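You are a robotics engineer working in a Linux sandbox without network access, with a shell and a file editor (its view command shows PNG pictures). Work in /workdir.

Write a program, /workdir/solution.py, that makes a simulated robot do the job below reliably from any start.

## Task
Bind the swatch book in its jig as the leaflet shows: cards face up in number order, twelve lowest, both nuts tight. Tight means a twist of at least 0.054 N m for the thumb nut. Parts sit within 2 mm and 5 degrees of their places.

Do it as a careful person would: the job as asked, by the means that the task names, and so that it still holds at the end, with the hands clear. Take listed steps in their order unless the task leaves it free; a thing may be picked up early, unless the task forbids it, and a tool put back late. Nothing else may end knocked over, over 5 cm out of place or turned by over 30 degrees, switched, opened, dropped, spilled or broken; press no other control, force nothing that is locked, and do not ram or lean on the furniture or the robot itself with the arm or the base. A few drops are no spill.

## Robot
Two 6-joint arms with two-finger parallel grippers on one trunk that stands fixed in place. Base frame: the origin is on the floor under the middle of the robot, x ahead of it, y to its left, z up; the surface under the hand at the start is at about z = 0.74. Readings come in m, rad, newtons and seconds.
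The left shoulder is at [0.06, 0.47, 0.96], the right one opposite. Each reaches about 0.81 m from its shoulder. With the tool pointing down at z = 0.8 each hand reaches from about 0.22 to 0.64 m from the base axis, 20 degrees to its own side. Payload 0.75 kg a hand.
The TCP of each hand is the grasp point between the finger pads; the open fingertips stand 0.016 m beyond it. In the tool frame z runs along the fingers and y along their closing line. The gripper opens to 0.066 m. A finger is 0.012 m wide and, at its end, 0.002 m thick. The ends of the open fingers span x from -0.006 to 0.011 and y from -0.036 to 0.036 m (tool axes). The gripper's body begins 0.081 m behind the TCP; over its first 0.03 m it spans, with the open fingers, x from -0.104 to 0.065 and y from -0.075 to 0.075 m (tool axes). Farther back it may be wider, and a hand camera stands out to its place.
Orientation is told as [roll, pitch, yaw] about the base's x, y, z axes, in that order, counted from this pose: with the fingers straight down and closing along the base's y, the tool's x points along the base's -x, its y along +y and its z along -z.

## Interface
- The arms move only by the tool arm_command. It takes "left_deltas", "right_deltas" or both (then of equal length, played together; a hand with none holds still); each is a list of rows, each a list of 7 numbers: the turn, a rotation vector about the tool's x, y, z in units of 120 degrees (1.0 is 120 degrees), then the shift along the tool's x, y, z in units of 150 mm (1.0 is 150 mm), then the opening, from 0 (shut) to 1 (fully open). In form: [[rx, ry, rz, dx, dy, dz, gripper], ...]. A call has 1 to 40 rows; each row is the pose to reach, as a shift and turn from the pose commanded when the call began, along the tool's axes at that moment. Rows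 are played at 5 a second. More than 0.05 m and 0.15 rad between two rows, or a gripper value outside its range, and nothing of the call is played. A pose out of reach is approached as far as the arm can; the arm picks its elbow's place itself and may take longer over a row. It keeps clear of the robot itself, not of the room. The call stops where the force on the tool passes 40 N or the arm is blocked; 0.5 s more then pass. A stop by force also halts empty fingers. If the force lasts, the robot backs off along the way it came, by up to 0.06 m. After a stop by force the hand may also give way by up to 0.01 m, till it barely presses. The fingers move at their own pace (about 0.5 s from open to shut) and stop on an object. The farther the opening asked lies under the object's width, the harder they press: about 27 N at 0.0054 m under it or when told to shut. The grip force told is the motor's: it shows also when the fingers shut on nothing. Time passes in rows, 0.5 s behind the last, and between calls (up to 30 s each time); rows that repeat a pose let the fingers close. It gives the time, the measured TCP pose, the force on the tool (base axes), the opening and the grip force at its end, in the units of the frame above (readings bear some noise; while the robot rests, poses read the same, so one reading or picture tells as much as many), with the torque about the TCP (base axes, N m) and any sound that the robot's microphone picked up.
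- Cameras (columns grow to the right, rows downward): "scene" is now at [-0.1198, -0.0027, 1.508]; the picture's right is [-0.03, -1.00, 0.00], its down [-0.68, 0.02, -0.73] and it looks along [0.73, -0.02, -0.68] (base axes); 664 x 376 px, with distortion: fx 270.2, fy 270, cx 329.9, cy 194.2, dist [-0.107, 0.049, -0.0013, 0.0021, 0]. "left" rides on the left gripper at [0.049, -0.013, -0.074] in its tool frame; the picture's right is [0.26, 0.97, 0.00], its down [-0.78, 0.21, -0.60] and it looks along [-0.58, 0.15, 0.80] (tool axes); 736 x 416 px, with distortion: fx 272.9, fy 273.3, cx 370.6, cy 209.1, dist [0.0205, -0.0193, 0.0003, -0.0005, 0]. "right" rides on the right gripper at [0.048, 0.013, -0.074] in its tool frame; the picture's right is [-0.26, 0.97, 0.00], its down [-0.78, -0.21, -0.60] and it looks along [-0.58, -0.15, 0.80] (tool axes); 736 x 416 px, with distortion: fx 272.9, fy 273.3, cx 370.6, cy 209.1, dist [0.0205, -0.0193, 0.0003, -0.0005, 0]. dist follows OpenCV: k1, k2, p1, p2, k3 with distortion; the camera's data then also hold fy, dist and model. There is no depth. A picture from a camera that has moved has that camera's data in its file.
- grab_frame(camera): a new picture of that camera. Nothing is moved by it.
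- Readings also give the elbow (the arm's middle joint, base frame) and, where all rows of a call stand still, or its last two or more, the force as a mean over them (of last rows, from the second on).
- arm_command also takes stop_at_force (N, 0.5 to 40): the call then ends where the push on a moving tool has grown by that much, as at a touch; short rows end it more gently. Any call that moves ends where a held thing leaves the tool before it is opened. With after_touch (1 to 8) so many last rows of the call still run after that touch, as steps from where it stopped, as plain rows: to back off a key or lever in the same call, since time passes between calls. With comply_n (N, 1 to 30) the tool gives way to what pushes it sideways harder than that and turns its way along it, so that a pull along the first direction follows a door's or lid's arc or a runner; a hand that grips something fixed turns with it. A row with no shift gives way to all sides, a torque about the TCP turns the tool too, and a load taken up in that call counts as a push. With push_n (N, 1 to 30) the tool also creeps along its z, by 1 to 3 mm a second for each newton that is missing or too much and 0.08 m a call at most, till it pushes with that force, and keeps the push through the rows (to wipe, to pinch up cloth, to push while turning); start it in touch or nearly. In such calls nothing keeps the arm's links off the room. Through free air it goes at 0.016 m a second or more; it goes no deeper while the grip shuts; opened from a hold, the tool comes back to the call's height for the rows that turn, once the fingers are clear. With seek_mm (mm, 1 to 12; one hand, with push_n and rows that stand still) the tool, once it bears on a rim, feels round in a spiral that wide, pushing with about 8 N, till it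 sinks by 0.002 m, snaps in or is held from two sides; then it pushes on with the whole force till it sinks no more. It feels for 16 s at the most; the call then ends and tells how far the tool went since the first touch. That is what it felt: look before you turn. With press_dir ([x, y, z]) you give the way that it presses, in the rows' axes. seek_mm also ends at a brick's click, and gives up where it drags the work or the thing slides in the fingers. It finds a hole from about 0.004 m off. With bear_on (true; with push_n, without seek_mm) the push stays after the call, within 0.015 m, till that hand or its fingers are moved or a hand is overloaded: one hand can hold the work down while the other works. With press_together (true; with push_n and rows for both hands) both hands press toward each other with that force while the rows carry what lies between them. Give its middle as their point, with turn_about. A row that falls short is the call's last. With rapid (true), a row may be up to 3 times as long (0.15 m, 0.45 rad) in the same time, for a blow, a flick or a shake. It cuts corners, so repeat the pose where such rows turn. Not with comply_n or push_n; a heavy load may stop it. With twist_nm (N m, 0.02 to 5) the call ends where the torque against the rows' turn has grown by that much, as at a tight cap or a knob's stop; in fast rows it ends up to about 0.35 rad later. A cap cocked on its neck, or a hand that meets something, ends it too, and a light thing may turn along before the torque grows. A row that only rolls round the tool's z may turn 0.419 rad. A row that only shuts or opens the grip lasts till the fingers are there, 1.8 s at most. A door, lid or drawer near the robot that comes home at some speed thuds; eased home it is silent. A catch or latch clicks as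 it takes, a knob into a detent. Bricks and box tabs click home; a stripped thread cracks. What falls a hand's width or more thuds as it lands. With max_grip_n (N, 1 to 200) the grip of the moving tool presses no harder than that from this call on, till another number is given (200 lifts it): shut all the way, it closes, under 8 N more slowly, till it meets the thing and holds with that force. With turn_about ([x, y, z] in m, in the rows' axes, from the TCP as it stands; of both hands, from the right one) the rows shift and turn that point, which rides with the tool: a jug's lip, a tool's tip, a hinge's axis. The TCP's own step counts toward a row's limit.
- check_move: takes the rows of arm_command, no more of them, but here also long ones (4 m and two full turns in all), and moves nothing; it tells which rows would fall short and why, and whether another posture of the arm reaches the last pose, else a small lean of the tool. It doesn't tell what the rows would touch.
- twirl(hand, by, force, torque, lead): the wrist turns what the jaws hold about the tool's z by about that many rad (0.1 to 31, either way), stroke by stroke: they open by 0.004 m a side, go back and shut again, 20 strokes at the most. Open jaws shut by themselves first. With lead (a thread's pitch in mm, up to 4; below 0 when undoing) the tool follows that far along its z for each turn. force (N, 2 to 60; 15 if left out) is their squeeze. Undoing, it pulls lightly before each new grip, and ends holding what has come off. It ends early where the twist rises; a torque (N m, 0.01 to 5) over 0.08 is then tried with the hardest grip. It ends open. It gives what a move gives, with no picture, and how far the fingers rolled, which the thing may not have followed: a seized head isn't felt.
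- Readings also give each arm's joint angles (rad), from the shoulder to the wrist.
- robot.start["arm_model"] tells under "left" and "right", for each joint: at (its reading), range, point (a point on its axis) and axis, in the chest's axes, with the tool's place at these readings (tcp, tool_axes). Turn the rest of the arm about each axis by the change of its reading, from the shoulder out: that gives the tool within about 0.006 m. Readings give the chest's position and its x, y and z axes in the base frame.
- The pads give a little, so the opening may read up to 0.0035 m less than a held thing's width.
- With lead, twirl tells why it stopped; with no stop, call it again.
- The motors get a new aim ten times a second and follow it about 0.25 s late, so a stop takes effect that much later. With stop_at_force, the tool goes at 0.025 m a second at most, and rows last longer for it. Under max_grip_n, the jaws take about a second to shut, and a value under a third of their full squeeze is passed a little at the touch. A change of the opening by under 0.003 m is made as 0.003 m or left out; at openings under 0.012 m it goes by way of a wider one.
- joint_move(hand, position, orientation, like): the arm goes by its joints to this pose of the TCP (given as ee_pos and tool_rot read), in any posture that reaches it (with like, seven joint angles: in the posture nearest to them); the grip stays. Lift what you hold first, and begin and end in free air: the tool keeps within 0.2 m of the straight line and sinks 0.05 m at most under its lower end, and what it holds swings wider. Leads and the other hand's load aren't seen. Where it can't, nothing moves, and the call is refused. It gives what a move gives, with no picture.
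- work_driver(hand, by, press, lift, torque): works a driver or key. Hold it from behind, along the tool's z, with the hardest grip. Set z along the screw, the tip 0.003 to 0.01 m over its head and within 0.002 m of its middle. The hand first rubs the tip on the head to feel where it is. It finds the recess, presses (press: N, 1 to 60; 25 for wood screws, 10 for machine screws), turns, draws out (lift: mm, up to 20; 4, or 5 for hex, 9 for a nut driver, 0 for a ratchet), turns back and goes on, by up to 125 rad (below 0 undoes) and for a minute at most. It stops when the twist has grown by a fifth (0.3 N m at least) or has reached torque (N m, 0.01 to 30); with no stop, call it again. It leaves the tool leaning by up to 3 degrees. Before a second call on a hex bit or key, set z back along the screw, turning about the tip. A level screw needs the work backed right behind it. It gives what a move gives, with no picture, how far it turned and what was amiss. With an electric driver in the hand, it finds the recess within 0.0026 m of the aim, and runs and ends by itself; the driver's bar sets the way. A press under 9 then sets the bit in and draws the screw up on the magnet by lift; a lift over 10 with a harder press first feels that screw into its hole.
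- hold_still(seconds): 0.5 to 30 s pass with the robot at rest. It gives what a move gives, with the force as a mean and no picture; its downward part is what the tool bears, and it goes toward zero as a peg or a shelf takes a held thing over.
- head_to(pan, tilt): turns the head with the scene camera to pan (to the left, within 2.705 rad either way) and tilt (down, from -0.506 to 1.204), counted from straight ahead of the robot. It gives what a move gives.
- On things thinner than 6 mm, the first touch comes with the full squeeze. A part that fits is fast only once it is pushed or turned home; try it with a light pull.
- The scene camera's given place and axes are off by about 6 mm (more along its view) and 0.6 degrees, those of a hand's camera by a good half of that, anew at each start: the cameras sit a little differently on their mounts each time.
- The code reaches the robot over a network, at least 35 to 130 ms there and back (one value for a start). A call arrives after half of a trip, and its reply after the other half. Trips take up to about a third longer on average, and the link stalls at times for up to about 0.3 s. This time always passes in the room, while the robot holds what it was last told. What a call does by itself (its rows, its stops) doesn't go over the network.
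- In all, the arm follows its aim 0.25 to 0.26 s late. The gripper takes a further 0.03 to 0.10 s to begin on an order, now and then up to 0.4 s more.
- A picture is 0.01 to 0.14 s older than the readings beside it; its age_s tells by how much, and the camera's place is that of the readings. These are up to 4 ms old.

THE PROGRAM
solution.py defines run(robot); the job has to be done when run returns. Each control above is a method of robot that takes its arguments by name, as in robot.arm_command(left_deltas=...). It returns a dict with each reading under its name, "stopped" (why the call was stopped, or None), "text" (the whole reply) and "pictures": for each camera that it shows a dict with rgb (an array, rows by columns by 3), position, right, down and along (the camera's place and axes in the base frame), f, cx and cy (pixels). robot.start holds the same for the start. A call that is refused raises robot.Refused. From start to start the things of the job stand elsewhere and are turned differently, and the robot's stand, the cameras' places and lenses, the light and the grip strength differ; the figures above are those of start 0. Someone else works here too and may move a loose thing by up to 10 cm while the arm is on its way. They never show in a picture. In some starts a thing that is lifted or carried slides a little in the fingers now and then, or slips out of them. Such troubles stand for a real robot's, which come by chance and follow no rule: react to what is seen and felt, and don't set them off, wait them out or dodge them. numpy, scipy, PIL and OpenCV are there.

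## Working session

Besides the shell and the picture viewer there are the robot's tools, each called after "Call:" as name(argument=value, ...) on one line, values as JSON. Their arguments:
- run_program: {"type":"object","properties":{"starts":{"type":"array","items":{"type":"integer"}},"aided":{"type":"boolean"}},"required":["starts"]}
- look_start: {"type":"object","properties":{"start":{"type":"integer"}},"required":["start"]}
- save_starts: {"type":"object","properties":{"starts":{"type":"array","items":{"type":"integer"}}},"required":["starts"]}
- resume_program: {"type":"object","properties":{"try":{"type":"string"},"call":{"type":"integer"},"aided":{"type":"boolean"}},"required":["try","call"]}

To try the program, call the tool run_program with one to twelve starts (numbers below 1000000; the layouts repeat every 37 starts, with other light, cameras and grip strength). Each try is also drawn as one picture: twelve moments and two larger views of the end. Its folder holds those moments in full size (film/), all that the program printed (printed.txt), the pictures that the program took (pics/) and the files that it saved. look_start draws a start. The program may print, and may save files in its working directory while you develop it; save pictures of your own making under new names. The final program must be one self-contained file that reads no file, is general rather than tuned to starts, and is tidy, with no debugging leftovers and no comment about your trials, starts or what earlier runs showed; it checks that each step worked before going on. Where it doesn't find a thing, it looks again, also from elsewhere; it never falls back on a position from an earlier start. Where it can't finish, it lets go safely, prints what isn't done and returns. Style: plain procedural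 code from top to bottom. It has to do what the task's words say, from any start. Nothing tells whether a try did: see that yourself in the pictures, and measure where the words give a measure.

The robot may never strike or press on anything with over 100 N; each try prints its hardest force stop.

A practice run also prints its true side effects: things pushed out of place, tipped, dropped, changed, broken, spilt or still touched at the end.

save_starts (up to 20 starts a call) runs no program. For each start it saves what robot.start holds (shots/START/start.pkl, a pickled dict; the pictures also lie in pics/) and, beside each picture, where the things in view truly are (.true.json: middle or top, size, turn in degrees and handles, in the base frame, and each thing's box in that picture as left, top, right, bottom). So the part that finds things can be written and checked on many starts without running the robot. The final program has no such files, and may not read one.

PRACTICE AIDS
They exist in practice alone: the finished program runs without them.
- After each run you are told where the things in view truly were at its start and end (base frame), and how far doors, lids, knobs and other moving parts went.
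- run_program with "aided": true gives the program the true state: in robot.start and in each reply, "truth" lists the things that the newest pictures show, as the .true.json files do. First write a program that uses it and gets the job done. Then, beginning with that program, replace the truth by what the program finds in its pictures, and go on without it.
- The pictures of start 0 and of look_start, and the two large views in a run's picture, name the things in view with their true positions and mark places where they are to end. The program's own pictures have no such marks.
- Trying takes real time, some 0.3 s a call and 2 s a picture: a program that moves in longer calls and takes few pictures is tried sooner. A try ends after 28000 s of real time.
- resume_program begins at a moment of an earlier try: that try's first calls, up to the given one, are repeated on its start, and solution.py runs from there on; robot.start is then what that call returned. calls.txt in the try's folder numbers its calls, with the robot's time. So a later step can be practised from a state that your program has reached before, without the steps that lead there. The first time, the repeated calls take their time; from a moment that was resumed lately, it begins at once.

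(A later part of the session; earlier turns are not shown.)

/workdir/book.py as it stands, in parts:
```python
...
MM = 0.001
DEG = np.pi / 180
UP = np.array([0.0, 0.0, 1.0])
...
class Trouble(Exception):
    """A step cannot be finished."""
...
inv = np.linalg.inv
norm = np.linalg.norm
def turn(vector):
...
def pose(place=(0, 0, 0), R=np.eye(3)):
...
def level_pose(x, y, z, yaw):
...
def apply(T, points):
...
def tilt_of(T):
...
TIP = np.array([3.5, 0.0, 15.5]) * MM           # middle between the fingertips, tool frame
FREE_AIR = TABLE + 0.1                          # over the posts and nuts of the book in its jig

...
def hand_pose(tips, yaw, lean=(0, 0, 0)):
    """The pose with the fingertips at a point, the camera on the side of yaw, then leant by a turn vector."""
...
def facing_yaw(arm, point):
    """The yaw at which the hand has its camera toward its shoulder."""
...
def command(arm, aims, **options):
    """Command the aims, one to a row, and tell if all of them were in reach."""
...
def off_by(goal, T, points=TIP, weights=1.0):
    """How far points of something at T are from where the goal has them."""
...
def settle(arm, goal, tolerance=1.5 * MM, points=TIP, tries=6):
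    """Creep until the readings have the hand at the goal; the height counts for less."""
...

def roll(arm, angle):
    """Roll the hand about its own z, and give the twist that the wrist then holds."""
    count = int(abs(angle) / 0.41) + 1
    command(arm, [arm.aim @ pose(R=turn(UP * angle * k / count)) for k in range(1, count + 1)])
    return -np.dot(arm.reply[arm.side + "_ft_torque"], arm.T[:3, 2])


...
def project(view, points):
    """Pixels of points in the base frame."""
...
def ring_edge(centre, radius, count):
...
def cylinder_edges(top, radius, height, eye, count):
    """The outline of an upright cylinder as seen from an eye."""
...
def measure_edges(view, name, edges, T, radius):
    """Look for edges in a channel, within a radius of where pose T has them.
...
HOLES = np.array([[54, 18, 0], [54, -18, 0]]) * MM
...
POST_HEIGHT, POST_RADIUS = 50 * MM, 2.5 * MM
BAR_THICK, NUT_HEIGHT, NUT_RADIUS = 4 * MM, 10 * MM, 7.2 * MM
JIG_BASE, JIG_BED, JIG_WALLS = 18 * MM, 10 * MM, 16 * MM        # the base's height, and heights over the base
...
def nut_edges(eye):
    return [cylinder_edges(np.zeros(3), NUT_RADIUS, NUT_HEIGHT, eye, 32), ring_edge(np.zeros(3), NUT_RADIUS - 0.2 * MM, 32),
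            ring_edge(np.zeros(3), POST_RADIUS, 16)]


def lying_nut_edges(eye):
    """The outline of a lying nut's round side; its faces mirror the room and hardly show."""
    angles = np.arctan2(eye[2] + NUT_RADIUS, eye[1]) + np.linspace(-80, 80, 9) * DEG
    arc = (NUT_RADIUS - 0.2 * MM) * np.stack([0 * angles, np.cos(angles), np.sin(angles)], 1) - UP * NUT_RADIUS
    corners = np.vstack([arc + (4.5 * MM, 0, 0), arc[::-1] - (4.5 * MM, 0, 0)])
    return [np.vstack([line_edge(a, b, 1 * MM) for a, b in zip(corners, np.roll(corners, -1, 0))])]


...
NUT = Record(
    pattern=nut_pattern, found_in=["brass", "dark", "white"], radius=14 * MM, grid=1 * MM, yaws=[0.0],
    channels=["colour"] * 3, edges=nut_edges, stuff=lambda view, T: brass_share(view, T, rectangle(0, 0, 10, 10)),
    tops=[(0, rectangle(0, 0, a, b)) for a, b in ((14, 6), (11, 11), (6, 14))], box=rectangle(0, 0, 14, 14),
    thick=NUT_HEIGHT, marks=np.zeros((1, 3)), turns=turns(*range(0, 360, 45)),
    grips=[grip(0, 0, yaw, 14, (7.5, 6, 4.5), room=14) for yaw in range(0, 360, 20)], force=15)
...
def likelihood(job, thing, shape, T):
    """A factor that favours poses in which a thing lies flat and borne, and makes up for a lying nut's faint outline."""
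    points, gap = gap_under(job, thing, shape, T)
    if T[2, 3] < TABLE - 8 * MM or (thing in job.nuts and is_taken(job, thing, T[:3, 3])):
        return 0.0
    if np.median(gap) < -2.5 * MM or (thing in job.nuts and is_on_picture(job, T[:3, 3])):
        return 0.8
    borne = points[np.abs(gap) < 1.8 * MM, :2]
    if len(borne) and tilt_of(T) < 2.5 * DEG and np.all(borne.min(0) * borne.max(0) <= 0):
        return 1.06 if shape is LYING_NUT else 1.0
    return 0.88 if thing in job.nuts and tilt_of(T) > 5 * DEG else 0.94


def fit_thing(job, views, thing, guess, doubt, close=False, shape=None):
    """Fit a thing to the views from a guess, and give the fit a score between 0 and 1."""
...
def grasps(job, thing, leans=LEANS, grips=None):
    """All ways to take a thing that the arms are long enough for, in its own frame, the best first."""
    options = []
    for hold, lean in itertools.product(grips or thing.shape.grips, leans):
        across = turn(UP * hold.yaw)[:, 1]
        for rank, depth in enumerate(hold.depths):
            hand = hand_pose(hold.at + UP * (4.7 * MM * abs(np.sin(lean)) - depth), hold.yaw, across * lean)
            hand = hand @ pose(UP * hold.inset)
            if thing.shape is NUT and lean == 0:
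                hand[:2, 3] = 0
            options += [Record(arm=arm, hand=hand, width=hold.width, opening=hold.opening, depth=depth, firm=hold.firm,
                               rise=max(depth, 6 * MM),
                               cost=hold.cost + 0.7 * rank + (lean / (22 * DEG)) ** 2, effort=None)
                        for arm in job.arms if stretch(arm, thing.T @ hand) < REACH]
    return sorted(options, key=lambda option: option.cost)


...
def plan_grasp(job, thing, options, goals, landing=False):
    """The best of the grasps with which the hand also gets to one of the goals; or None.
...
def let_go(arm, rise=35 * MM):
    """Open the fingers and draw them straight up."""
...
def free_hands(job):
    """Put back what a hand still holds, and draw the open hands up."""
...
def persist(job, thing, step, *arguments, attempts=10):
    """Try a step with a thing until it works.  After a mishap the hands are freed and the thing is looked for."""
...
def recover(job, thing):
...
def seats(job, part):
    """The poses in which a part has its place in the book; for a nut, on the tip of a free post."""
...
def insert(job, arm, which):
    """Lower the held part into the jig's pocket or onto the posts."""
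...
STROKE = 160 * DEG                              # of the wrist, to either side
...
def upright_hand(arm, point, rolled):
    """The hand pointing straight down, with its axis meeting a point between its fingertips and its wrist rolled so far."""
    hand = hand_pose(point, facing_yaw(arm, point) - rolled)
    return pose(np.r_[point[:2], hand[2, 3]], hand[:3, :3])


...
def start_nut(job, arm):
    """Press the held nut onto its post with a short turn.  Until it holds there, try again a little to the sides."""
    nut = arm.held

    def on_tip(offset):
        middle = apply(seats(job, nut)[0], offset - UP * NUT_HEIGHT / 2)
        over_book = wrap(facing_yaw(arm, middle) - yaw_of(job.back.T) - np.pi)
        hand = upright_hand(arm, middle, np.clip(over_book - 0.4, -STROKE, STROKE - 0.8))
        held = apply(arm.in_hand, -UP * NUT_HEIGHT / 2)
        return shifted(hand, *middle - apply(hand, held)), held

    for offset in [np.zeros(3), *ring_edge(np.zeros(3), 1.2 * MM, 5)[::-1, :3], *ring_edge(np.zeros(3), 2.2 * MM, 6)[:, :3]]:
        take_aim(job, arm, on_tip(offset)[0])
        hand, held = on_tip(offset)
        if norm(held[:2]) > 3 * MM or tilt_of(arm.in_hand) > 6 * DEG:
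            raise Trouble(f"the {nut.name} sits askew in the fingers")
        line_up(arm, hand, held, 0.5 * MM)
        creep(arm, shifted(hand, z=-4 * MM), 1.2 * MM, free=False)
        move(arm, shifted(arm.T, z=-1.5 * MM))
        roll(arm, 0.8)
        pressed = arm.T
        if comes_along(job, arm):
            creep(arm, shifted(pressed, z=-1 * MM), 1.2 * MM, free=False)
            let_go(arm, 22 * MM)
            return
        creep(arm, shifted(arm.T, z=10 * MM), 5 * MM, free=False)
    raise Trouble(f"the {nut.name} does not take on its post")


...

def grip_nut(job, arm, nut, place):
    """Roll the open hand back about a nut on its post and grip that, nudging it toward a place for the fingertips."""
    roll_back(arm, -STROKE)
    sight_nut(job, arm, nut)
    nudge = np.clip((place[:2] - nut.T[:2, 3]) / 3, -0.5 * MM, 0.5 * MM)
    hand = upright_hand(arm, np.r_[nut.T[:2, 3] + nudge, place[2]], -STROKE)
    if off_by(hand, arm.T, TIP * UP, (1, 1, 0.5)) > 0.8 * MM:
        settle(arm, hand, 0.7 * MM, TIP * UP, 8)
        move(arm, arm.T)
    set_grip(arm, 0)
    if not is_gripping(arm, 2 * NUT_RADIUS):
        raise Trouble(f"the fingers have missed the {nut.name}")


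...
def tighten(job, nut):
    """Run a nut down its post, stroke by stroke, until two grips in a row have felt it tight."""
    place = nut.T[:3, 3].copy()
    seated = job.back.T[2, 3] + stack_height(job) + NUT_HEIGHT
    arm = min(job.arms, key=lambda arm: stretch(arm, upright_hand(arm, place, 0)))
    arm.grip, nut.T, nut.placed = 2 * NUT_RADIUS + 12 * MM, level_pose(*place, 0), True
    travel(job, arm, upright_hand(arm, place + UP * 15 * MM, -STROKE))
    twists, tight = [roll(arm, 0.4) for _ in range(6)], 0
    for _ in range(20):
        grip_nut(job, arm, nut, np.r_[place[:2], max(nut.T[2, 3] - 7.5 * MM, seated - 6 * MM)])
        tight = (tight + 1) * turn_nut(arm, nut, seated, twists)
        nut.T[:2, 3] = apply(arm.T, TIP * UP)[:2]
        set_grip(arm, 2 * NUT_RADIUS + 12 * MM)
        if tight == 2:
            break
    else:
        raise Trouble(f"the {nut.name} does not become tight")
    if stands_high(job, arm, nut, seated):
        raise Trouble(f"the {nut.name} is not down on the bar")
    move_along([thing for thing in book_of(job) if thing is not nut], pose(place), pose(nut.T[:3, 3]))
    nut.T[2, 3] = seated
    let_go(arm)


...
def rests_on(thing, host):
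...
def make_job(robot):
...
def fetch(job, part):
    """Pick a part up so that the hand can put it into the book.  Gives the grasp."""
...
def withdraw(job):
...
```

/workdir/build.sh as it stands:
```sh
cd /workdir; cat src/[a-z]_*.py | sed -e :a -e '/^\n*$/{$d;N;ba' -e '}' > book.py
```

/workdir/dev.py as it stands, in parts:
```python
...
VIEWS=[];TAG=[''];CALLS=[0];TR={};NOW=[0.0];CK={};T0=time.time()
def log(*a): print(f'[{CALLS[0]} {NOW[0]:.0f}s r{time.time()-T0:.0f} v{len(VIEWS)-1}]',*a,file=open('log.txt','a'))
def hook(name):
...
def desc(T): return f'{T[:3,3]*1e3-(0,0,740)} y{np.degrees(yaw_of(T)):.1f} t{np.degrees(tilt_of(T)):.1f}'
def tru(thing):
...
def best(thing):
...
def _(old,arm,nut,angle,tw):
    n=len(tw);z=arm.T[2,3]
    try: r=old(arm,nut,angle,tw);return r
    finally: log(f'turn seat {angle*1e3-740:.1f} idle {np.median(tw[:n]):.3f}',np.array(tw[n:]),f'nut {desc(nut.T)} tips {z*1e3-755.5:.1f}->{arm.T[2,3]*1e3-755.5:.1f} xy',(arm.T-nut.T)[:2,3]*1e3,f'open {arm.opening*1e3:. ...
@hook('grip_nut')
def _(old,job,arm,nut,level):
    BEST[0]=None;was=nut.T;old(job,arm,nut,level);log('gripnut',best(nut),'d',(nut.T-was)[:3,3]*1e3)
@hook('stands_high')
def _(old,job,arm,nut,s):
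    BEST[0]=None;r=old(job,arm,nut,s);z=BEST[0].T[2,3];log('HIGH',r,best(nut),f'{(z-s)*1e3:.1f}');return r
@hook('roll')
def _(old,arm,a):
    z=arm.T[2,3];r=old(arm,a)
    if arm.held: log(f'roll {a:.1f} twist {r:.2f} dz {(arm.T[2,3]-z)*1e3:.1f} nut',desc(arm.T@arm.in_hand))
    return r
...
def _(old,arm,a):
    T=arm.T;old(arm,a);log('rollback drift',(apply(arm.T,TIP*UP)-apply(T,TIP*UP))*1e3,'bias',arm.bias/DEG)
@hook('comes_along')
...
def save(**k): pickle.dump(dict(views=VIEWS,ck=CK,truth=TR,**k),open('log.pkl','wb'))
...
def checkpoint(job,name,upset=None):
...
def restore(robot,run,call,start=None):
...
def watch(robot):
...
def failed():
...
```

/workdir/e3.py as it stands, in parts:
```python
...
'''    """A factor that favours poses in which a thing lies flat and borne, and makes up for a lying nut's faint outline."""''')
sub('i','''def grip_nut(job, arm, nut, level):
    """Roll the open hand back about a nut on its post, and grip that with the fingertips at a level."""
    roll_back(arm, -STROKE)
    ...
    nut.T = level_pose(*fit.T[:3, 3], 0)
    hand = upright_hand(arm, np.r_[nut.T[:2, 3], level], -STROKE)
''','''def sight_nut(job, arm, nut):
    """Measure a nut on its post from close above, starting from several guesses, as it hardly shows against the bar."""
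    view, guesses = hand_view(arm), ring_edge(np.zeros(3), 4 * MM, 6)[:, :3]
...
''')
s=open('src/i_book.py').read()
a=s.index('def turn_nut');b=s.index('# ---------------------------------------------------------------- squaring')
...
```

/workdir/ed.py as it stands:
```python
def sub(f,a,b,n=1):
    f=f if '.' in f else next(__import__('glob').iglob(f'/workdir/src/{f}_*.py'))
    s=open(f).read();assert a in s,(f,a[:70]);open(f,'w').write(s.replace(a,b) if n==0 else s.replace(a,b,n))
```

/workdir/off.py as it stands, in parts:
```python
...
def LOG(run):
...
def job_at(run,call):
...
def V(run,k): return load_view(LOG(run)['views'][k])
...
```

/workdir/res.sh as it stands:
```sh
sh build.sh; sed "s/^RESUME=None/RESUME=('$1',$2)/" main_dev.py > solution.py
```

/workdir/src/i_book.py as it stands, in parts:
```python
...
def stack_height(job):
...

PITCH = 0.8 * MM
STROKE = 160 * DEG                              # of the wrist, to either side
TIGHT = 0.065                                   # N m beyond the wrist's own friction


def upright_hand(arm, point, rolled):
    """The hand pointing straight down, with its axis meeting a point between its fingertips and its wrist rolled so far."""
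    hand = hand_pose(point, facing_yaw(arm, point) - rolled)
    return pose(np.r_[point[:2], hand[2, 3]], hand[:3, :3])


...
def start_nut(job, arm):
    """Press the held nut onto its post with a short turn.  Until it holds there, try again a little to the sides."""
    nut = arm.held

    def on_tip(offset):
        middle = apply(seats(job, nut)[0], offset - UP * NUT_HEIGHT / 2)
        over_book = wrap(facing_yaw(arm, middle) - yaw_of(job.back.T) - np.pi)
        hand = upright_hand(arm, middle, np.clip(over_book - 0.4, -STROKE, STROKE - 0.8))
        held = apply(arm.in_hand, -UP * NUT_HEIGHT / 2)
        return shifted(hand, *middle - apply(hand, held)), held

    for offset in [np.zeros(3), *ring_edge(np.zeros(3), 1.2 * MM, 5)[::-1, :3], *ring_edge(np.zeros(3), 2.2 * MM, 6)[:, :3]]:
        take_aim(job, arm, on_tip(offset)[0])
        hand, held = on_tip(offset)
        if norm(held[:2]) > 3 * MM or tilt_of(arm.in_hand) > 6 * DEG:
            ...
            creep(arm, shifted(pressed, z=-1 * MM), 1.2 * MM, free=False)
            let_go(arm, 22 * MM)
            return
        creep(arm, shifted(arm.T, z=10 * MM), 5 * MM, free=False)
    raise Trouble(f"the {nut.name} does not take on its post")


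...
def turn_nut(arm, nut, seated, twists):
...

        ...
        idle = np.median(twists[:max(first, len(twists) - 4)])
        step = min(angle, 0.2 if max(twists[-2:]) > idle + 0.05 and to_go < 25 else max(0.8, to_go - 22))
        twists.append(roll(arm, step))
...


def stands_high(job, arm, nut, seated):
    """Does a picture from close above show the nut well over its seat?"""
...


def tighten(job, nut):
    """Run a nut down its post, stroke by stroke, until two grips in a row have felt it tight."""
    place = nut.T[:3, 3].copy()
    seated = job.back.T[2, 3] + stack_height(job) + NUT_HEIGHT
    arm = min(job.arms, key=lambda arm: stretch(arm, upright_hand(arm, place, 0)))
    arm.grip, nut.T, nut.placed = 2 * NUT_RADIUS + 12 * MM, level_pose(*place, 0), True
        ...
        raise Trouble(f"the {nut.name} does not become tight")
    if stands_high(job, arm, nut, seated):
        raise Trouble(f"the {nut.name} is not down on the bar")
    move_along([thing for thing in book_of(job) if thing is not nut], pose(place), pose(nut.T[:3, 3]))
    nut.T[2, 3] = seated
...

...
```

```bash
cd /workdir; cat > e4.py <<'E'
from ed import sub
s=open('src/i_book.py').read()
a=s.index('def stands_high');b=s.index('def tighten')
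s=s[:a]+s[b:]
open('src/i_book.py','w').write(s)
sub('i','''    if stands_high(job, arm, nut, seated):
        raise Trouble(f"the {nut.name} is not down on the bar")
''','')
sub('i','''idle + 0.05 and to_go < 25 else max(0.8, to_go - 22))''','''idle + 0.05 and to_go < 15 else max(0.8, to_go - 12))''')
sub('i','''            let_go(arm, 22 * MM)
            return
''','''            let_go(arm, 22 * MM)
            nut.T[2, 3] = seated_height(job) + THREAD_RUN
            return
''')
sub('i','''    seated = job.back.T[2, 3] + stack_height(job) + NUT_HEIGHT
''','')
sub('i','''    place = nut.T[:3, 3].copy()
''','''    place, seated = nut.T[:3, 3].copy(), seated_height(job)
''')
sub('i','''PITCH = 0.8 * MM
''','''PITCH = 0.8 * MM
THREAD_RUN = 5 * MM                             # from where a nut takes on its post down to the bar
''')
sub('i','''def upright_hand(''','''def seated_height(job):
    return job.back.T[2, 3] + stack_height(job) + NUT_HEIGHT


def upright_hand(''')
s=open('dev.py').read()
a=s.index("@hook('stands_high')");b=s.index("@hook('roll')")
open('dev.py','w').write(s[:a]+s[b:])
E
python e4.py; sh res.sh 025_start27 743; (while true; do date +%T; top -bn1 | sed -n '8,10p' | cut -c1-90; sleep 120; done > /tmp/top.log 2>&1 &) ; sleep 1; echo ok
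```

```text
ok
```

Call:
resume_program(try="025_start27", call=743, aided=true)

```text
start 27: the program ran to its end; ended at 1732 s after 424 calls; force stops 0; side effects: none; picture: runs/031_start27/film.png
truly, at the start (base frame, m): binding jig middle [0.435, 0.06, 0.757], turned -90.0 degrees; back cover middle [0.56, -0.378, 0.77], turned 173.0 degrees; lemon yellow swatch card middle [0.474, 0.285, 0.755], turned -87.0 degrees; ochre swatch card middle [0.395, -0.127, 0.755], turned -92.0 degrees; orange swatch card middle [0.302, 0.426, 0.755], turned -87.0 degrees; scarlet swatch card middle [0.556, 0.29, 0.755], turned -87.0 degrees; rose swatch card middle [0.47, -0.28, 0.755], turned -92.0 degrees; violet swatch card middle [0.384, 0.43, 0.755], turned -87.0 degrees; ultramarine swatch card middle [0.388, -0.276, 0.755], turned -92.0 degrees; turquoise swatch card middle [0.466, 0.435, 0.755], turned -87.0 degrees; sap green swatch card middle [0.311, 0.276, 0.755], turned -87.0 degrees; burnt sienna swatch card middle [0.477, -0.13, 0.755], turned -92.0 degrees; slate grey swatch card middle [0.548, 0.439, 0.755], turned -87.0 degrees; lamp black swatch card middle [0.393, 0.28, 0.755], turned -87.0 degrees; front cover middle [0.559, -0.134, 0.755], turned -92.0 degrees; spine bar middle [0.281, 0.1, 0.742], turned -161.0 degrees
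truly, at the end (base frame, m): binding jig middle [0.436, 0.066, 0.757], turned -85.0 degrees; back cover middle [0.435, 0.066, 0.795], turned -85.0 degrees; lemon yellow swatch card middle [0.435, 0.066, 0.804], turned -85.0 degrees; ochre swatch card middle [0.435, 0.066, 0.801], turned -85.0 degrees; orange swatch card middle [0.435, 0.066, 0.798], turned -85.0 degrees; scarlet swatch card middle [0.435, 0.066, 0.795], turned -85.0 degrees; violet swatch card middle [0.435, 0.066, 0.79], turned -85.0 degrees; ultramarine swatch card middle [0.435, 0.066, 0.787], turned -85.0 degrees; turquoise swatch card middle [0.435, 0.066, 0.784], turned -85.0 degrees; sap green swatch card middle [0.435, 0.066, 0.781], turned -85.0 degrees; burnt sienna swatch card middle [0.435, 0.066, 0.778], turned -85.0 degrees; slate grey swatch card middle [0.435, 0.066, 0.775], turned -85.0 degrees; lamp black swatch card middle [0.435, 0.066, 0.772], turned -85.0 degrees; front cover middle [0.435, 0.066, 0.807], turned -85.0 degrees; spine bar middle [0.43, 0.12, 0.811], turned -85.0 degrees; thumb nut middle [0.413, 0.118, 0.819], turned -137.0 degrees
the fingers have missed the first nut; trying again
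the fingers have missed the second nut; trying again
the fingers have missed the second nut; trying again
stopped in row 2 (left hand): the held thing left the tool; trying again
DONE
```

```bash
cd /workdir; tail -12 /tmp/top.log; grep -v '^ ' runs/031_start27/log.txt | grep -vE 'settle|lower|rollback' | sed 's/  */ /g' | cut -c1-190 | tail -n +12
```

```text
01:49:28
  445 root      20   0   47340  30632   5648 S   5.0   0.8   4:44.16 python3.13
    1 root      10 -10   67140  14444   9952 S   0.0   0.4   2:08.23 process_a+
    2 root      20   0       0      0      0 S   0.0   0.0   0:00.00 kthreadd
01:51:28
  445 root      20   0   47340  30632   5648 S   5.0   0.8   4:44.98 python3.13
    1 root      10 -10   67144  14448   9952 S   0.0   0.4   2:08.54 process_a+
    2 root      20   0       0      0      0 S   0.0   0.0   0:00.00 kthreadd
01:53:28
  445 root      20   0   47340  30632   5648 S   4.9   0.8   4:45.78 python3.13
    1 root      10 -10   67144  14444   9952 S   0.0   0.4   2:08.87 process_a+
    2 root      20   0       0      0      0 S   0.0   0.0   0:00.00 kthreadd
[763 1132s r80 v4] POCKET [-0.1 0.06] 0.3
[763 1132s r80 v4] CHECKPOINT squared real 80s
[763 1132s r80 v4] TAKE first nut right cost2.6 lean20 at [ 0. 0. -5.89] w14 o28
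[766 1139s r85 v5] sight first nut True s0.89/0.89/1.00 [ 453.82 -383.2 10.84] y0.5 t1.5 d [-0.06 0.16 -0.13] 
[774 1150s r94 v6] inhand s0.84/0.78/0.44 d [ 0.3 -0.03 0.21] [-0.02 0.12 0. ] open 14.2 F12.6
[776 1155s r100 v7] inhand s0.88/0.88/0.44 d [-0.22 -0.04 0.31] [-0.03 0.16 0. ] open 14.2 F13.5
[784 1164s r156 v8] sight first nut True s0.88/0.88/0.98 [411.46 71.37 77.58] y90.4 t0.0 d [-0.39 0.79 0.11] 
[784 1164s r157 v8] TAKE first nut left cost0.0 lean0 at [ 2.68 2.25 -7.5 ] w14 o28
[787 1172s r162 v9] sight first nut True s0.88/0.94/1.00 [408.71 71.79 87.15] y-0.0 t0.0 d [-2.75 0.43 9.57] 
[787 1172s r162 v9] TAKE first nut left cost0.0 lean0 at [-2.68 2.25 -7.5 ] w14 o28
[789 1175s r164 v10] sight first nut True s0.90/0.96/0.95 [408.55 71.21 87.15] y-0.0 t0.1 d [-0.16 -0.58 -0. ] 
[793 1182s r173 v10] TROUBLE the fingers have missed the first nut; trying again
[793 1182s r173 v10] CHECKPOINT upset real 173s
[799 1191s r180 v12] close front cover 0.93 s0.93/0.97/0.52 [409.08 55.5 67.46] y90.5 t0.0 true [408. 55. 67.] y90.0 t0
[803 1200s r189 v14] close first nut 0.85 s0.89/0.94/1.00 [416.44 65.34 77.93] y-0.0 t0.0 
[803 1200s r189 v14] TAKE first nut left cost0.0 lean0 at [-2.68 2.25 -7.5 ] w14 o28
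[805 1204s r193 v15] sight first nut True s0.86/0.91/1.00 [412.66 66.15 87.14] y0.0 t0.1 d [-3.78 0.8 9.21] 
[805 1204s r193 v15] TAKE first nut left cost0.0 lean0 at [-2.68 2.25 -7.5 ] w14 o28
[807 1206s r195 v16] sight first nut True s0.87/0.93/1.00 [412.72 66.46 87.12] y0.0 t0.1 d [ 0.07 0.31 -0.02] 
[813 1214s r221 v17] inhand s0.87/0.87/0.30 d [ 0.07 -0.07 5.31] [ 0.01 -0.02 0. ] open 13.8 F14.5
[815 1221s r230 v18] inhand s0.85/0.85/0.30 d [-0.04 -0. 0.04] [0.02 0.01 0. ] open 13.8 F14.4
[815 1221s r230 v18] posts True d [-0.94 0.21 -0.32] y90.4 z29.2 0.95/0.9 0.37/0.8 0.95/0.9 0.97/0.9 0.97/0.9
[824 1233s r292 v18] roll 0.8 twist 0.13 dz 0.3 nut [390.45 108.39 90.89] y107.8 t0.4
[825 1233s r294 v19] inhand s0.92/0.92/0.30 d [-1.13 0.03 0.12] [ 0.05 -0. 0. ] open 13.9 F14.5
[829 1237s r326 v20] inhand s0.91/0.91/0.31 d [0.05 0.05 0.16] [ 0.03 -0. 0. ] open 13.9 F14.0
[829 1237s r326 v20] PULL True [-0.37 0.61 2.61]
[848 1260s r368 v21] gripnut s0.87/0.87/1.00 d [-1.39 2.15 0. ]
[849 1263s r396 v21] turn seat 82.2 idle 0.090 [0.11] nut [388. 112.37 86.45] y-0.0 t0.0 tips 79.5->79.5 xy [ 1.1 -0.46] open 13.9 F29.6
[857 1272s r411 v22] gripnut s0.88/0.88/1.00 d [-1.48 1.14 0. ]
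[858 1276s r443 v22] turn seat 82.2 idle 0.090 [0.12] nut [387.64 113.01 85.74] y-0.0 t0.0 tips 79.6->79.3 xy [ 0.79 -0.09] open 13.7 F29.4
[865 1284s r457 v23] gripnut s0.86/0.86/1.00 d [-1.09 1.24 0. ]
[866 1288s r489 v23] turn seat 82.2 idle 0.095 [0.12] nut [387.34 114.21 85.03] y-0.0 t0.0 tips 79.5->79.0 xy [-1.29 0.52] open 13.7 F30.7
[874 1297s r504 v24] gripnut s0.86/0.86/1.00 d [0.19 0.66 0. ]
[875 1300s r530 v24] turn seat 82.2 idle 0.100 [0.13] nut [386.22 115.46 84.31] y-0.0 t0.0 tips 76.2->76.4 xy [-1.02 -0.34] open 13.8 F29.8
[885 1311s r547 v25] gripnut s0.84/0.84/1.00 d [0.71 0.65 0. ]
[887 1316s r586 v25] turn seat 82.2 idle 0.105 [0.1 0.1] nut [385.9 115.8 83.6] y-0.0 t0.0 tips 77.5->77.2 xy [ 0.58 -0.79] open 13.6 F29.8
[896 1326s r602 v26] gripnut s0.85/0.85/1.00 d [-2.03 2.09 0. ]
[903 1333s r659 v26] turn seat 82.2 idle 0.100 [0.12 0.12 0.13 0.11 0.11 0.13 0.12] nut [384.46 117.06 82.89] y-0.0 t0.0 tips 76.1->76.2 xy [-0.67 0.27] open 13.8 F30.4
[908 1340s r673 v27] gripnut s0.86/0.86/1.00 d [-0.13 0.38 0. ]
[915 1346s r738 v27] turn seat 82.2 idle 0.110 [0.07 0.14 0.11 0.19 0.16 0.24 0.31] nut [383.6 117.73 82.41] y-0.0 t0.0 tips 76.3->76.5 xy [1.4 1.6] open 13.6 F30.2
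[922 1354s r751 v28] gripnut s0.83/0.83/0.94 d [-1.63 -0.34 0. ]
[926 1358s r785 v28] turn seat 82.2 idle 0.119 [0.23 0.13 0.24 0.18] nut [383.32 119.07 82.31] y-0.0 t0.0 tips 77.4->77.4 xy [1.83 0.04] open 13.9 F30.1
[929 1361s r791 v28] CHECKPOINT first nut real 791s
[929 1361s r792 v28] TAKE second nut right cost2.2 lean25 at [ 0. 0. -5.51] w14 o28
[932 1370s r798 v29] sight second nut True s0.99/0.99/1.00 [ 280.24 -150.29 17.02] y-0.2 t0.6 d [-0.57 -0.02 -0.12] 
[938 1378s r804 v30] inhand s0.98/0.98/0.51 d [-0.54 0.1 0.4 ] [ 0.01 -0.02 0. ] open 14.2 F14.6
[941 1389s r816 v31] inhand s0.93/0.98/0.51 d [ 0.07 -0.02 0.12] [0.01 0.01 0. ] open 14.2 F14.9
[948 1397s r858 v32] sight second nut True s0.97/0.97/1.00 [403.18 78.95 77.47] y-135.1 t0.0 d [-0.29 0.02 0.01] 
[948 1397s r858 v32] TAKE second nut left cost0.0 lean0 at [-0.61 -3.45 -7.5 ] w14 o28
[952 1411s r868 v33] sight second nut True s0.84/0.89/1.00 [401.67 79.75 86.61] y0.0 t0.0 d [-1.51 0.79 9.14] 
[952 1411s r868 v33] TAKE second nut left cost0.0 lean0 at [-2.68 2.25 -7.5 ] w14 o28
[954 1414s r871 v34] sight second nut True s0.89/0.95/0.99 [401.42 79.12 86.62] y0.0 t0.0 d [-0.25 -0.62 0.01] 
[959 1421s r876 v34] TROUBLE the fingers have missed the second nut; trying again
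[959 1421s r876 v34] CHECKPOINT upset real 876s
[965 1431s r883 v36] close front cover 0.93 s0.93/0.97/0.51 [403.39 64.39 67.46] y90.7 t0.0 true [403. 64. 67.] y90.0 t0
[969 1440s r891 v38] close second nut 0.88 s0.88/0.88/1.00 [410.51 72.78 79.06] y0.0 t0.1 
[969 1440s r891 v38] TAKE second nut left cost0.0 lean0 at [-2.68 2.25 -7.5 ] w14 o28
[971 1444s r894 v39] sight second nut True s0.86/0.91/1.00 [407.34 73.92 85.81] y-0.0 t0.1 d [-3.17 1.14 6.75] 
[971 1444s r895 v39] TAKE second nut left cost0.0 lean0 at [-2.68 2.25 -7.5 ] w14 o28
[973 1446s r897 v40] sight second nut True s0.89/0.95/1.00 [407.07 74.46 85.76] y-0.0 t0.1 d [-0.28 0.54 -0.06] 
[977 1453s r905 v40] TROUBLE the fingers have missed the second nut; trying again
[977 1453s r905 v40] CHECKPOINT upset real 905s
[983 1463s r912 v42] close front cover 0.89 s0.89/0.93/0.52 [403.42 64.31 67.46] y90.5 t0.0 true [403. 64. 67.] y90.0 t0
[987 1472s r920 v44] close second nut 0.92 s0.92/0.92/1.00 [415.58 68.91 78.01] y0.0 t0.0 
[987 1472s r921 v44] TAKE second nut left cost0.0 lean0 at [-2.68 2.25 -7.5 ] w14 o28
[989 1476s r923 v45] sight second nut True s0.87/0.87/1.00 [415.95 68.78 78.13] y0.0 t0.0 d [ 0.37 -0.13 0.12] 
[995 1484s r962 v46] inhand s0.88/0.88/0.28 d [0.2 0.01 0.23] [ 0.01 0.01 -0. ] open 14.2 F14.4
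[997 1491s r970 v47] inhand s0.78/0.72/0.28 d [ 0.05 0.07 -0.07] [-0. 0.03 0. ] open 14.2 F14.9
[997 1491s r970 v47] posts True d [-0.26 -0.35 -0.23] y91.3 z28.9 0.92/0.8 0.45/0.8 0.89/0.8 0.92/0.8 0.92/0.8
[1010 1506s r1038 v47] roll 0.8 twist 0.06 dz 0.0 nut [421.12 119.39 87.7 ] y108.5 t0.2
[1011 1506s r1040 v48] inhand s0.96/0.96/0.28 d [-0.14 0.25 -0.85] [ 0. -0.05 -0. ] open 14.0 F13.7
[1015 1510s r1074 v49] inhand s0.96/0.96/0.29 d [ 0.2 0.1 -0.2] [ 0.01 -0.08 -0. ] open 14.0 F14.0
[1015 1510s r1074 v49] PULL True [-0.99 0.02 1. ]
[1036 1534s r1114 v50] gripnut s0.93/0.93/1.00 d [-0.93 0.26 0. ]
[1037 1538s r1149 v50] turn seat 81.9 idle 0.085 [0.12] nut [420.03 120.01 86.22] y-0.0 t0.0 tips 79.3->79.2 xy [-0.46 -0.51] open 13.9 F29.8
[1044 1546s r1164 v51] gripnut s0.85/0.85/1.00 d [-1.16 1.49 0. ]
[1045 1550s r1195 v51] turn seat 81.9 idle 0.089 [0.15] nut [418.37 120.99 85.51] y-0.0 t0.0 tips 79.3->79.3 xy [-0.22 -0.21] open 13.7 F30.0
[1052 1558s r1210 v52] gripnut s0.88/0.88/1.00 d [-0.24 0.52 0. ]
[1053 1562s r1240 v52] turn seat 81.9 idle 0.089 [0.09] nut [417.96 121.26 84.8 ] y0.0 t0.0 tips 77.4->77.3 xy [-0.2 -0.78] open 13.7 F29.9
[1058 1569s r1251 v53] gripnut s0.88/0.88/1.00 d [-0.01 0.95 0. ]
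[1059 1572s r1281 v53] turn seat 81.9 idle 0.090 [0.12] nut [417.75 121.44 84.09] y0.0 t0.0 tips 77.4->76.7 xy [ 0.21 -0.77] open 13.8 F30.0
[1064 1579s r1293 v54] gripnut s0.88/0.88/1.00 d [-0.62 0.82 0. ]
[1066 1583s r1334 v54] turn seat 81.9 idle 0.090 [0.1 0.1] nut [417.41 121.51 83.38] y0.0 t0.0 tips 77.1->76.7 xy [ 0.16 -0.33] open 13.7 F30.2
[1071 1590s r1349 v55] gripnut s0.85/0.85/1.00 d [-0.36 0.97 0. ]
[1080 1598s r1430 v55] turn seat 81.9 idle 0.095 [0.08 0.08 0.11 0.09 0.17 0.05 0.11 0.12 0.1 ] nut [417.25 122.19 82.66] y0.0 t0.0 tips 77.2->76.8 xy [ 0.03 -0.42] open 13.8 F30.2
[1087 1607s r1446 v56] gripnut s0.82/0.82/1.00 d [-0.27 1.09 0. ]
[1094 1615s r1516 v56] ADRIFT left _ <lambda> [422.11 124.34 93.2 ] y-23.4 t0.7 stopped in row 2 (left hand): the held thing left the tool; the commanded pose is now the measured o
[1094 1615s r1516 v56] turn seat 81.9 idle 0.100 [0.12 0.07 0.08 0.09 0.13 0.13] nut [417.06 122.94 82.05] y0.0 t0.0 tips 75.4->77.7 xy [5.05 1.39] open 0.0 F23.0
[1094 1615s r1516 v56] TROUBLE stopped in row 2 (left hand): the held thing left the tool; trying again
[1094 1615s r1516 v56] CHECKPOINT upset real 1516s
[1102 1629s r1533 v58] close front cover 0.72 s0.72/0.81/0.66 [396.45 70.88 67.46] y94.9 t0.0 true [396. 71. 67.] y94.0 t0
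[1120 1653s r1640 v59] gripnut s0.82/0.82/1.00 d [ 1.71 -4.27 0. ]
[1124 1657s r1669 v59] turn seat 81.9 idle 0.098 [0.19 0.24 0.17 0.23] nut [407.91 126.98 81.87] y-0.0 t0.0 tips 75.5->76.2 xy [4.19 2.18] open 13.8 F30.1
[1138 1670s r1758 v60] gripnut s0.89/0.89/0.94 d [-4.92 -1.73 0. ]
[1142 1673s r1816 v60] turn seat 81.9 idle 0.121 [0.19 0.23 0.24 0.12] nut [407.34 127.41 81.77] y-0.0 t0.0 tips 74.5->75.3 xy [1.5 4.38] open 13.8 F30.1
[1145 1677s r1830 v60] CHECKPOINT second nut real 1830s
[1148 1687s r1835 v61] sight front cover True s0.99/0.99/0.73 [394.45 69.29 67.46] y96.3 t0.0 d [-4.69 -2.24 0. ] true [395. 70. 67.] y96.0 t0 
[1148 1687s r1835 v61] sight jig True s0.89/0.89/0.83 [395.98 70.09 18.37] y96.1 t0.4 d [-2.48 -0.69 0.11] true [396. 70. 17.] y96.0 t0 
[1150 1694s r1840 v62] sight front cover True s0.94/0.94/0.80 [395.47 70.31 67.46] y96.1 t0.0 d [1.01 1.02 0. ] true [395. 70. 67.] y96.0 t0 
[1150 1694s r1840 v62] sight jig True s1.00/1.00/0.65 [395.12 69.81 18.52] y96.1 t0.5 d [-0.87 -0.27 0.15] true [396. 70. 17.] y96.0 t0 
[1150 1694s r1840 v62] POCKET [ 0.08 -0.6 ] -0.1
[1150 1694s r1840 v62] CHECKPOINT squared real 1840s
[1154 1704s r1847 v64] close front cover 0.79 s0.89/0.91/0.66 [395.08 70.1 67.46] y96.3 t0.0 true [395. 70. 67.] y96.0 t0
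[1154 1704s r1847 v64] TAKE jig left cost0.2 lean0 at [ 0. 72. -10.] w60 o60
[1161 1717s r1878 v64] shove [44.29 0. ] [42.3 -4.25]
[1166 1728s r1887 v66] close front cover 0.81 s0.96/0.97/0.83 [434.75 65.9 67.46] y95.2 t0.0 true [435. 66. 67.] y95.0 t0
[1166 1728s r1887 v66] CHECKPOINT back jig real 1887s
[1167 1732s r1889 v66] DONE
```

```bash
cd /workdir; pkill -f 'top -bn1'; pkill -f 'sleep 120'
cat > nd.py <<'E'
from off import *
L=LOG('031_start27');print(L['truth'].get('thumb'),L['truth'].get('spine'))
job=job_at('031_start27',793);nut=job.nuts[0];nut.placed=True;nut.shape=NUT;VIEWS.append(dict(marks=[]))
def ringfit(v,T,r):
    out=[]
    e=ring_edge(np.zeros(3),r,48);f=measure_edges(v,'colour',e,T,3);
    at=project(v,apply(T,f.points));miss=((f.pixels-at)*f.normals).sum(1)
    at2=project(v,apply(T,f.points*(r+1e-3)/r));per=((at2-at)*f.normals).sum(1)
    ok=f.strength>.6;a=np.arctan2(f.points[:,1],f.points[:,0])[ok];A=np.c_[np.ones(ok.sum()),np.cos(a),np.sin(a)];b=(miss/per)[ok]
    w=np.ones(len(b))
    for _ in range(10): x=np.linalg.lstsq(A*w[:,None],b*w,rcond=None)[0];w=1/(1+((b-A@x)/.25)**2)
    return f'{r*1e3+x[0]:.2f}({ok.sum()},{np.median(abs(b-A@x)):.2f})'
for k,z in((8,77.46),(9,77.46),(10,77.46),(15,77.46),(32,77.46),(33,77.46),(45,77.46),(29,16),(5,10)):
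    v=V('031_start27',k);T=v.marks[-1][1];ray=T[:3,3]-v.T[:3,3];T=level_pose(*(T[:3,3]+ray*(z*1e-3+.74-T[2,3])/ray[2]),0)
    f=book.fit_thing(job,[v],nut,T,LEVEL,True)
    print(k,f'{f.score:.2f} dist {norm(ray)*1e3:.0f}',ringfit(v,f.T,.0073),ringfit(v,f.T,.0026))
E
python nd.py; PLAIN=1 python nz.py 031_start27 32 3.5 8 9 15 33 45 29
```

```text
{'name': 'thumb nut', 'centre': [0.448, 0.121, 0.819], 'size': [0.015, 0.015, 0.01], 'yaw': -100.0, 'tilt': 0, 'foot_top_z': [0.814, 0.824]} {'name': 'spine bar', 'centre': [0.43, 0.12, 0.811], 'size': [0.018, 0.056, 0.004], 'yaw': -85.0, 'tilt': 0, 'foot_top_z': [0.809, 0.813]}
8 0.89 dist 114 7.45(45,0.11) 2.58(48,0.03)
9 0.84 dist 124 7.69(48,0.11) 2.62(48,0.03)
10 0.81 dist 125 7.67(46,0.10) 2.58(48,0.05)
15 0.80 dist 125 7.69(48,0.15) 2.55(48,0.04)
32 0.97 dist 116 7.15(48,0.06) 2.65(48,0.03)
33 0.91 dist 120 7.70(48,0.10) 2.61(48,0.04)
45 0.83 dist 134 7.52(48,0.11) 2.54(48,0.04)
29 1.00 dist 138 6.98(48,0.06) 2.63(48,0.03)
5 0.95 dist 129 7.41(48,0.07) 2.70(48,0.02)
```

View /workdir/pics/m.png

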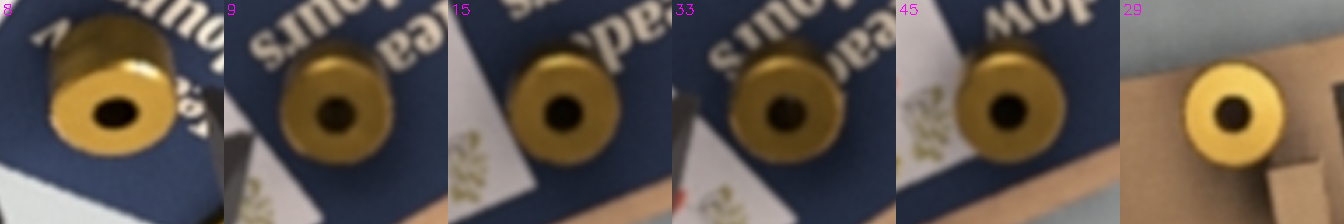

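```bash
cd /workdir; cat > e5.py <<'E'
from ed import sub
sub('d','4 * MM, 10 * MM, 7.2 * MM','4 * MM, 10 * MM, 7.5 * MM')
sub('d','''    return [cylinder_edges(np.zeros(3), NUT_RADIUS, NUT_HEIGHT, eye, 32), ring_edge(np.zeros(3), NUT_RADIUS - 0.2 * MM, 32),
            ring_edge(np.zeros(3), POST_RADIUS, 16)]''','''    return [cylinder_edges(-UP * 0.3 * MM, NUT_RADIUS, NUT_HEIGHT - 0.6 * MM, eye, 32),
            ring_edge(np.zeros(3), NUT_RADIUS - 0.2 * MM, 32), ring_edge(np.zeros(3), POST_RADIUS + 0.1 * MM, 16)]''')
sub('d','arc = (NUT_RADIUS - 0.2 * MM) * np.stack','arc = (NUT_RADIUS - 0.3 * MM) * np.stack')
sub('f','''    return 0.88 if thing in job.nuts and tilt_of(T) > 5 * DEG else 0.94
''','''    on_post = job.back.placed and norm(apply(inv(job.back.T), T[:3, 3])[:2] - HOLES[:, :2], axis=1).min() < 4 * MM
    return 0.85 if thing in job.nuts and not on_post else 0.94
''')
sub('b','''FREE_AIR =''','''NUT_AXIS = np.array([2.5, 0.0, 15.5]) * MM      # where the axis of a held nut passes between them
FREE_AIR =''')
sub('b','''def roll(arm, angle):
    """Roll the hand about its own z, and give the twist that the wrist then holds."""
    count = int(abs(angle) / 0.41) + 1
    command(arm, [arm.aim @ pose(R=turn(UP * angle * k / count)) for k in range(1, count + 1)])
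''','''def roll(arm, angle, about=NUT_AXIS):
    """Roll the hand along its own z about a point, and give the twist that the wrist then holds."""
    count = int(abs(angle) / 0.41) + 1
    command(arm, [arm.aim @ pose(about, turn(UP * angle * k / count)) @ pose(-about) for k in range(1, count + 1)])
''')
sub('g','''            if thing.shape is NUT and lean == 0:
                hand[:2, 3] = 0
''','''            if thing.shape is NUT:
                hand = hand @ pose(TIP - NUT_AXIS)
''')
sub('i','''    """The hand pointing straight down, with its axis meeting a point between its fingertips and its wrist rolled so far."""
    hand = hand_pose(point, facing_yaw(arm, point) - rolled)
    return pose(np.r_[point[:2], hand[2, 3]], hand[:3, :3])
''','''    """The hand pointing straight down and rolled so far, with its fingertips about a point of a nut's axis."""
    return hand_pose(point, facing_yaw(arm, point) - rolled) @ pose(TIP - NUT_AXIS)
''')
sub('i','norm(held[:2]) > 3 * MM','norm((held - NUT_AXIS)[:2]) > 4 * MM')
sub('i','        roll(arm, 0.8)\n','        roll(arm, 0.8, held)\n')
sub('i','''def grip_nut(job, arm, nut, place):
    """Roll the open hand back about a nut on its post and grip that, nudging it toward a place for the fingertips."""''','''def grip_nut(job, arm, nut, level):
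    """Roll the open hand back about a nut on its post, and grip that with the fingertips at a level."""''')
sub('i','''    nudge = np.clip((place[:2] - nut.T[:2, 3]) / 3, -0.5 * MM, 0.5 * MM)
    hand = upright_hand(arm, np.r_[nut.T[:2, 3] + nudge, place[2]], -STROKE)
    if off_by(hand, arm.T, TIP * UP, (1, 1, 0.5)) > 0.8 * MM:
        settle(arm, hand, 0.7 * MM, TIP * UP, 8)''','''    hand = upright_hand(arm, np.r_[nut.T[:2, 3], level], -STROKE)
    if off_by(hand, arm.T, NUT_AXIS, (1, 1, 0.5)) > 0.8 * MM:
        settle(arm, hand, 0.7 * MM, NUT_AXIS, 8)''')
sub('i','''np.r_[place[:2], max(nut.T[2, 3] - 7.5 * MM, seated - 6 * MM)])''','''max(nut.T[2, 3] - 7.5 * MM, seated - 6 * MM))''')
sub('i','apply(arm.T, TIP * UP)[:2]','apply(arm.T, NUT_AXIS)[:2]')
sub('dev.py','''def _(old,arm,a):
    z=arm.T[2,3];r=old(arm,a)''','''def _(old,arm,a,*b):
    z=arm.T[2,3];r=old(arm,a,*b)''')
sub('dev.py',"(arm.T-nut.T)[:2,3]*1e3,f'open","(apply(arm.T,NUT_AXIS)[:2]-nut.T[:2,3])*1e3,f'open")
sub('dev.py',"(apply(arm.T,TIP*UP)-apply(T,TIP*UP))*1e3","(apply(arm.T,NUT_AXIS)-apply(T,NUT_AXIS))*1e3")
sub('dev.py',"log('gripnut',best(nut),'d',(nut.T-was)[:3,3]*1e3)","log('gripnut',best(nut),'d',(nut.T-was)[:3,3]*1e3,'in tool',(apply(inv(arm.T),nut.T[:3,3])-NUT_AXIS)[:2]*1e3)")
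E
python e5.py; sh build.sh; python ly.py | sed 's/  */ /g' | cut -c1-120; for r in runs/025_*; do echo $r; grep CHECKPOINT $r/log.txt | grep -v upset | sed 's/\[[0-9]* //; s/ v[0-9]*\] CHECKPOINT//; s/ real / r/' | tr '\n' ';' | cut -c1-520; echo; done
```

```text
026 12 | 0.70/0.73 [477.87 91.28 10.05] y-0.0 t0.1 | 0.95/0.90 [477.47 91.6 15. ] y145.9 t0.0 1.9s
026 13 | 0.62/0.74 [477.8 90.74 9.43] y0.1 t14.9 | 0.88/0.83 [477.95 91.06 14.99] y146.8 t0.0 2.0s
026 14 | 0.46/0.54 [478.67 92.11 12.43] y0.2 t16.3 | 0.75/0.71 [478.41 91.26 16.31] y146.1 t0.0 1.5s
026 17 | 0.61/0.61 [478.11 91.46 10.07] y-0.0 t0.0 | 0.75/0.71 [478.56 91.03 15.03] y147.4 t0.0 1.6s
026 18 | 0.53/0.53 [478.25 91.81 11.32] y-0.0 t0.0 | 0.77/0.73 [479.55 91.99 14.99] y153.0 t0.0 1.4s
026 21 | 0.49/0.58 [479.24 91.78 12.41] y0.5 t19.6 | 0.98/0.92 [477.79 91.17 15.56] y148.9 t0.1 1.6s
026 42 | 0.47/0.56 [476.91 90.95 8.44] y0.8 t19.8 | 0.86/0.81 [478.16 91.4 15.78] y150.4 t0.1 1.4s
026 63 | 0.55/0.55 [477.58 91.1 9.99] y-0.0 t0.0 | 0.92/0.87 [478.02 90.98 15.47] y152.1 t0.1 1.5s
030 22 | 0.65/0.76 [387.6 113.35 83.78] y0.7 t21.1 | 0.61/0.58 [383.69 112.5 86.85] y60.7 t0.0 1.7s
030 23 | 0.48/0.61 [397.02 117.17 29.46] y-0.0 t0.1 | 0.57/0.54 [378.86 111.41 81.1 ] y18.6 t0.0 2.1s
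030 26 | 0.67/0.79 [387. 114.33 87.16] y0.5 t13.5 | 0.59/0.56 [385.22 117.07 86.88] y-1.0 t0.0 1.8s
030 27 | 0.53/0.53 [380.74 114.52 81.87] y0.0 t0.0 | 0.59/0.56 [385.2 116.03 86.86] y0.3 t0.0 1.7s
030 30 | 0.70/0.82 [387.96 113.65 86.67] y0.6 t16.7 | 0.61/0.62 [389.98 111.91 86.86] y28.8 t0.0 1.9s
030 31 | 0.40/0.47 [375.38 113.8 96.59] y0.0 t0.1 | 0.64/0.62 [442.24 -20.33 32.29] y56.1 t0.0 2.0s
030 35 | 0.80/0.94 [388.69 119.45 79.42] y0.2 t4.5 | 0.48/0.54 [385.91 109.36 86.85] y77.7 t0.0 2.1s
030 36 | 0.72/0.72 [389.99 112.17 81.83] y0.0 t0.0 | 0.53/0.50 [385.6 113.38 86.85] y-3.7 t0.0 1.6s
runs/025_start0
258s found r221s;330s drawn r291s;372s back cover r328s;408s card 12 r366s;452s card 11 r421s;

runs/025_start1
140s found r124s;225s drawn r191s;294s back cover r256s;330s card 12 r296s;402s card 11 r392s;

runs/025_start10
526s found r460s;

runs/025_start27
164s found r142s;194s drawn r165s;267s back cover r233s;314s card 12 r286s;359s card 11 r340s;400s card 10 r390s;442s card 9 r445s;500s card 8 r529s;557s card 7 r619s;617s card 6 r725s;736s card 5 r908s;769s card 4 r966s;840s card 3 r1092s;932s card 2 r1212s;967s card 1 r1288s;1051s front cover r1492s;1085s spine bar r1571s;

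runs/025_start3
184s found r160s;249s drawn r219s;401s back cover r398s;445s card 12 r447s;490s card 11 r505s;559s card 10 r607s;599s card 9 r660s;640s card 8 r716s;
```

```bash
cd /workdir; cat > main_log.py <<'E'
import sys,os
sys.path.insert(0,'/workdir')
from dev import *
RESUME=None
def trial(job,part):
    fetch(job,part);free_hands(job)
def run(robot):
    watch(robot);job=restore(robot,*RESUME) if RESUME else make_job(robot);bad=[]
    def go(thing,*a,**k):
        try: persist(job,thing,*a,**k);checkpoint(job,thing.name)
        except Trouble as t: bad.append(str(t));log('FAILED',t);free_hands(job)
    try:
        if not RESUME:
            persist(job,None,find_things,attempts=2);checkpoint(job,'found')
            for t in [job.back,job.bar]+job.nuts: log('FOUND',t.name,desc(t.T),tru(t))
        elif job.upset: recover(job,job.upset)
        if not job.back.placed:
            persist(job,job.jig,draw_jig,attempts=4);checkpoint(job,'drawn')
            persist(job,job.back,fit_part,job.back,attempts=6);checkpoint(job,'back cover')
        for part in job.cards+[job.front]:
            g=plan_grasp(job,part,grasps(job,part),seats(job,part))
            if not g or g.total>5 or any(rests_on(o,part) for o in job.parts if not o.placed):
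                go(part,trial,part,attempts=5)
        go(job.bar,trial,job.bar,attempts=4)
        for nut in job.nuts: go(nut,put_aside,nut,attempts=4)
        for thing in job.homes: go(thing,push_back,thing,attempts=3)
        persist(job,None,withdraw,attempts=3);log('DONE');print('DONE',bad)
    except Exception:
        failed()
        try: withdraw(job)
        except Trouble: pass
    finally:
        save()
E
cp main_log.py solution.py; sh build.sh
```

```text
(no output)
```

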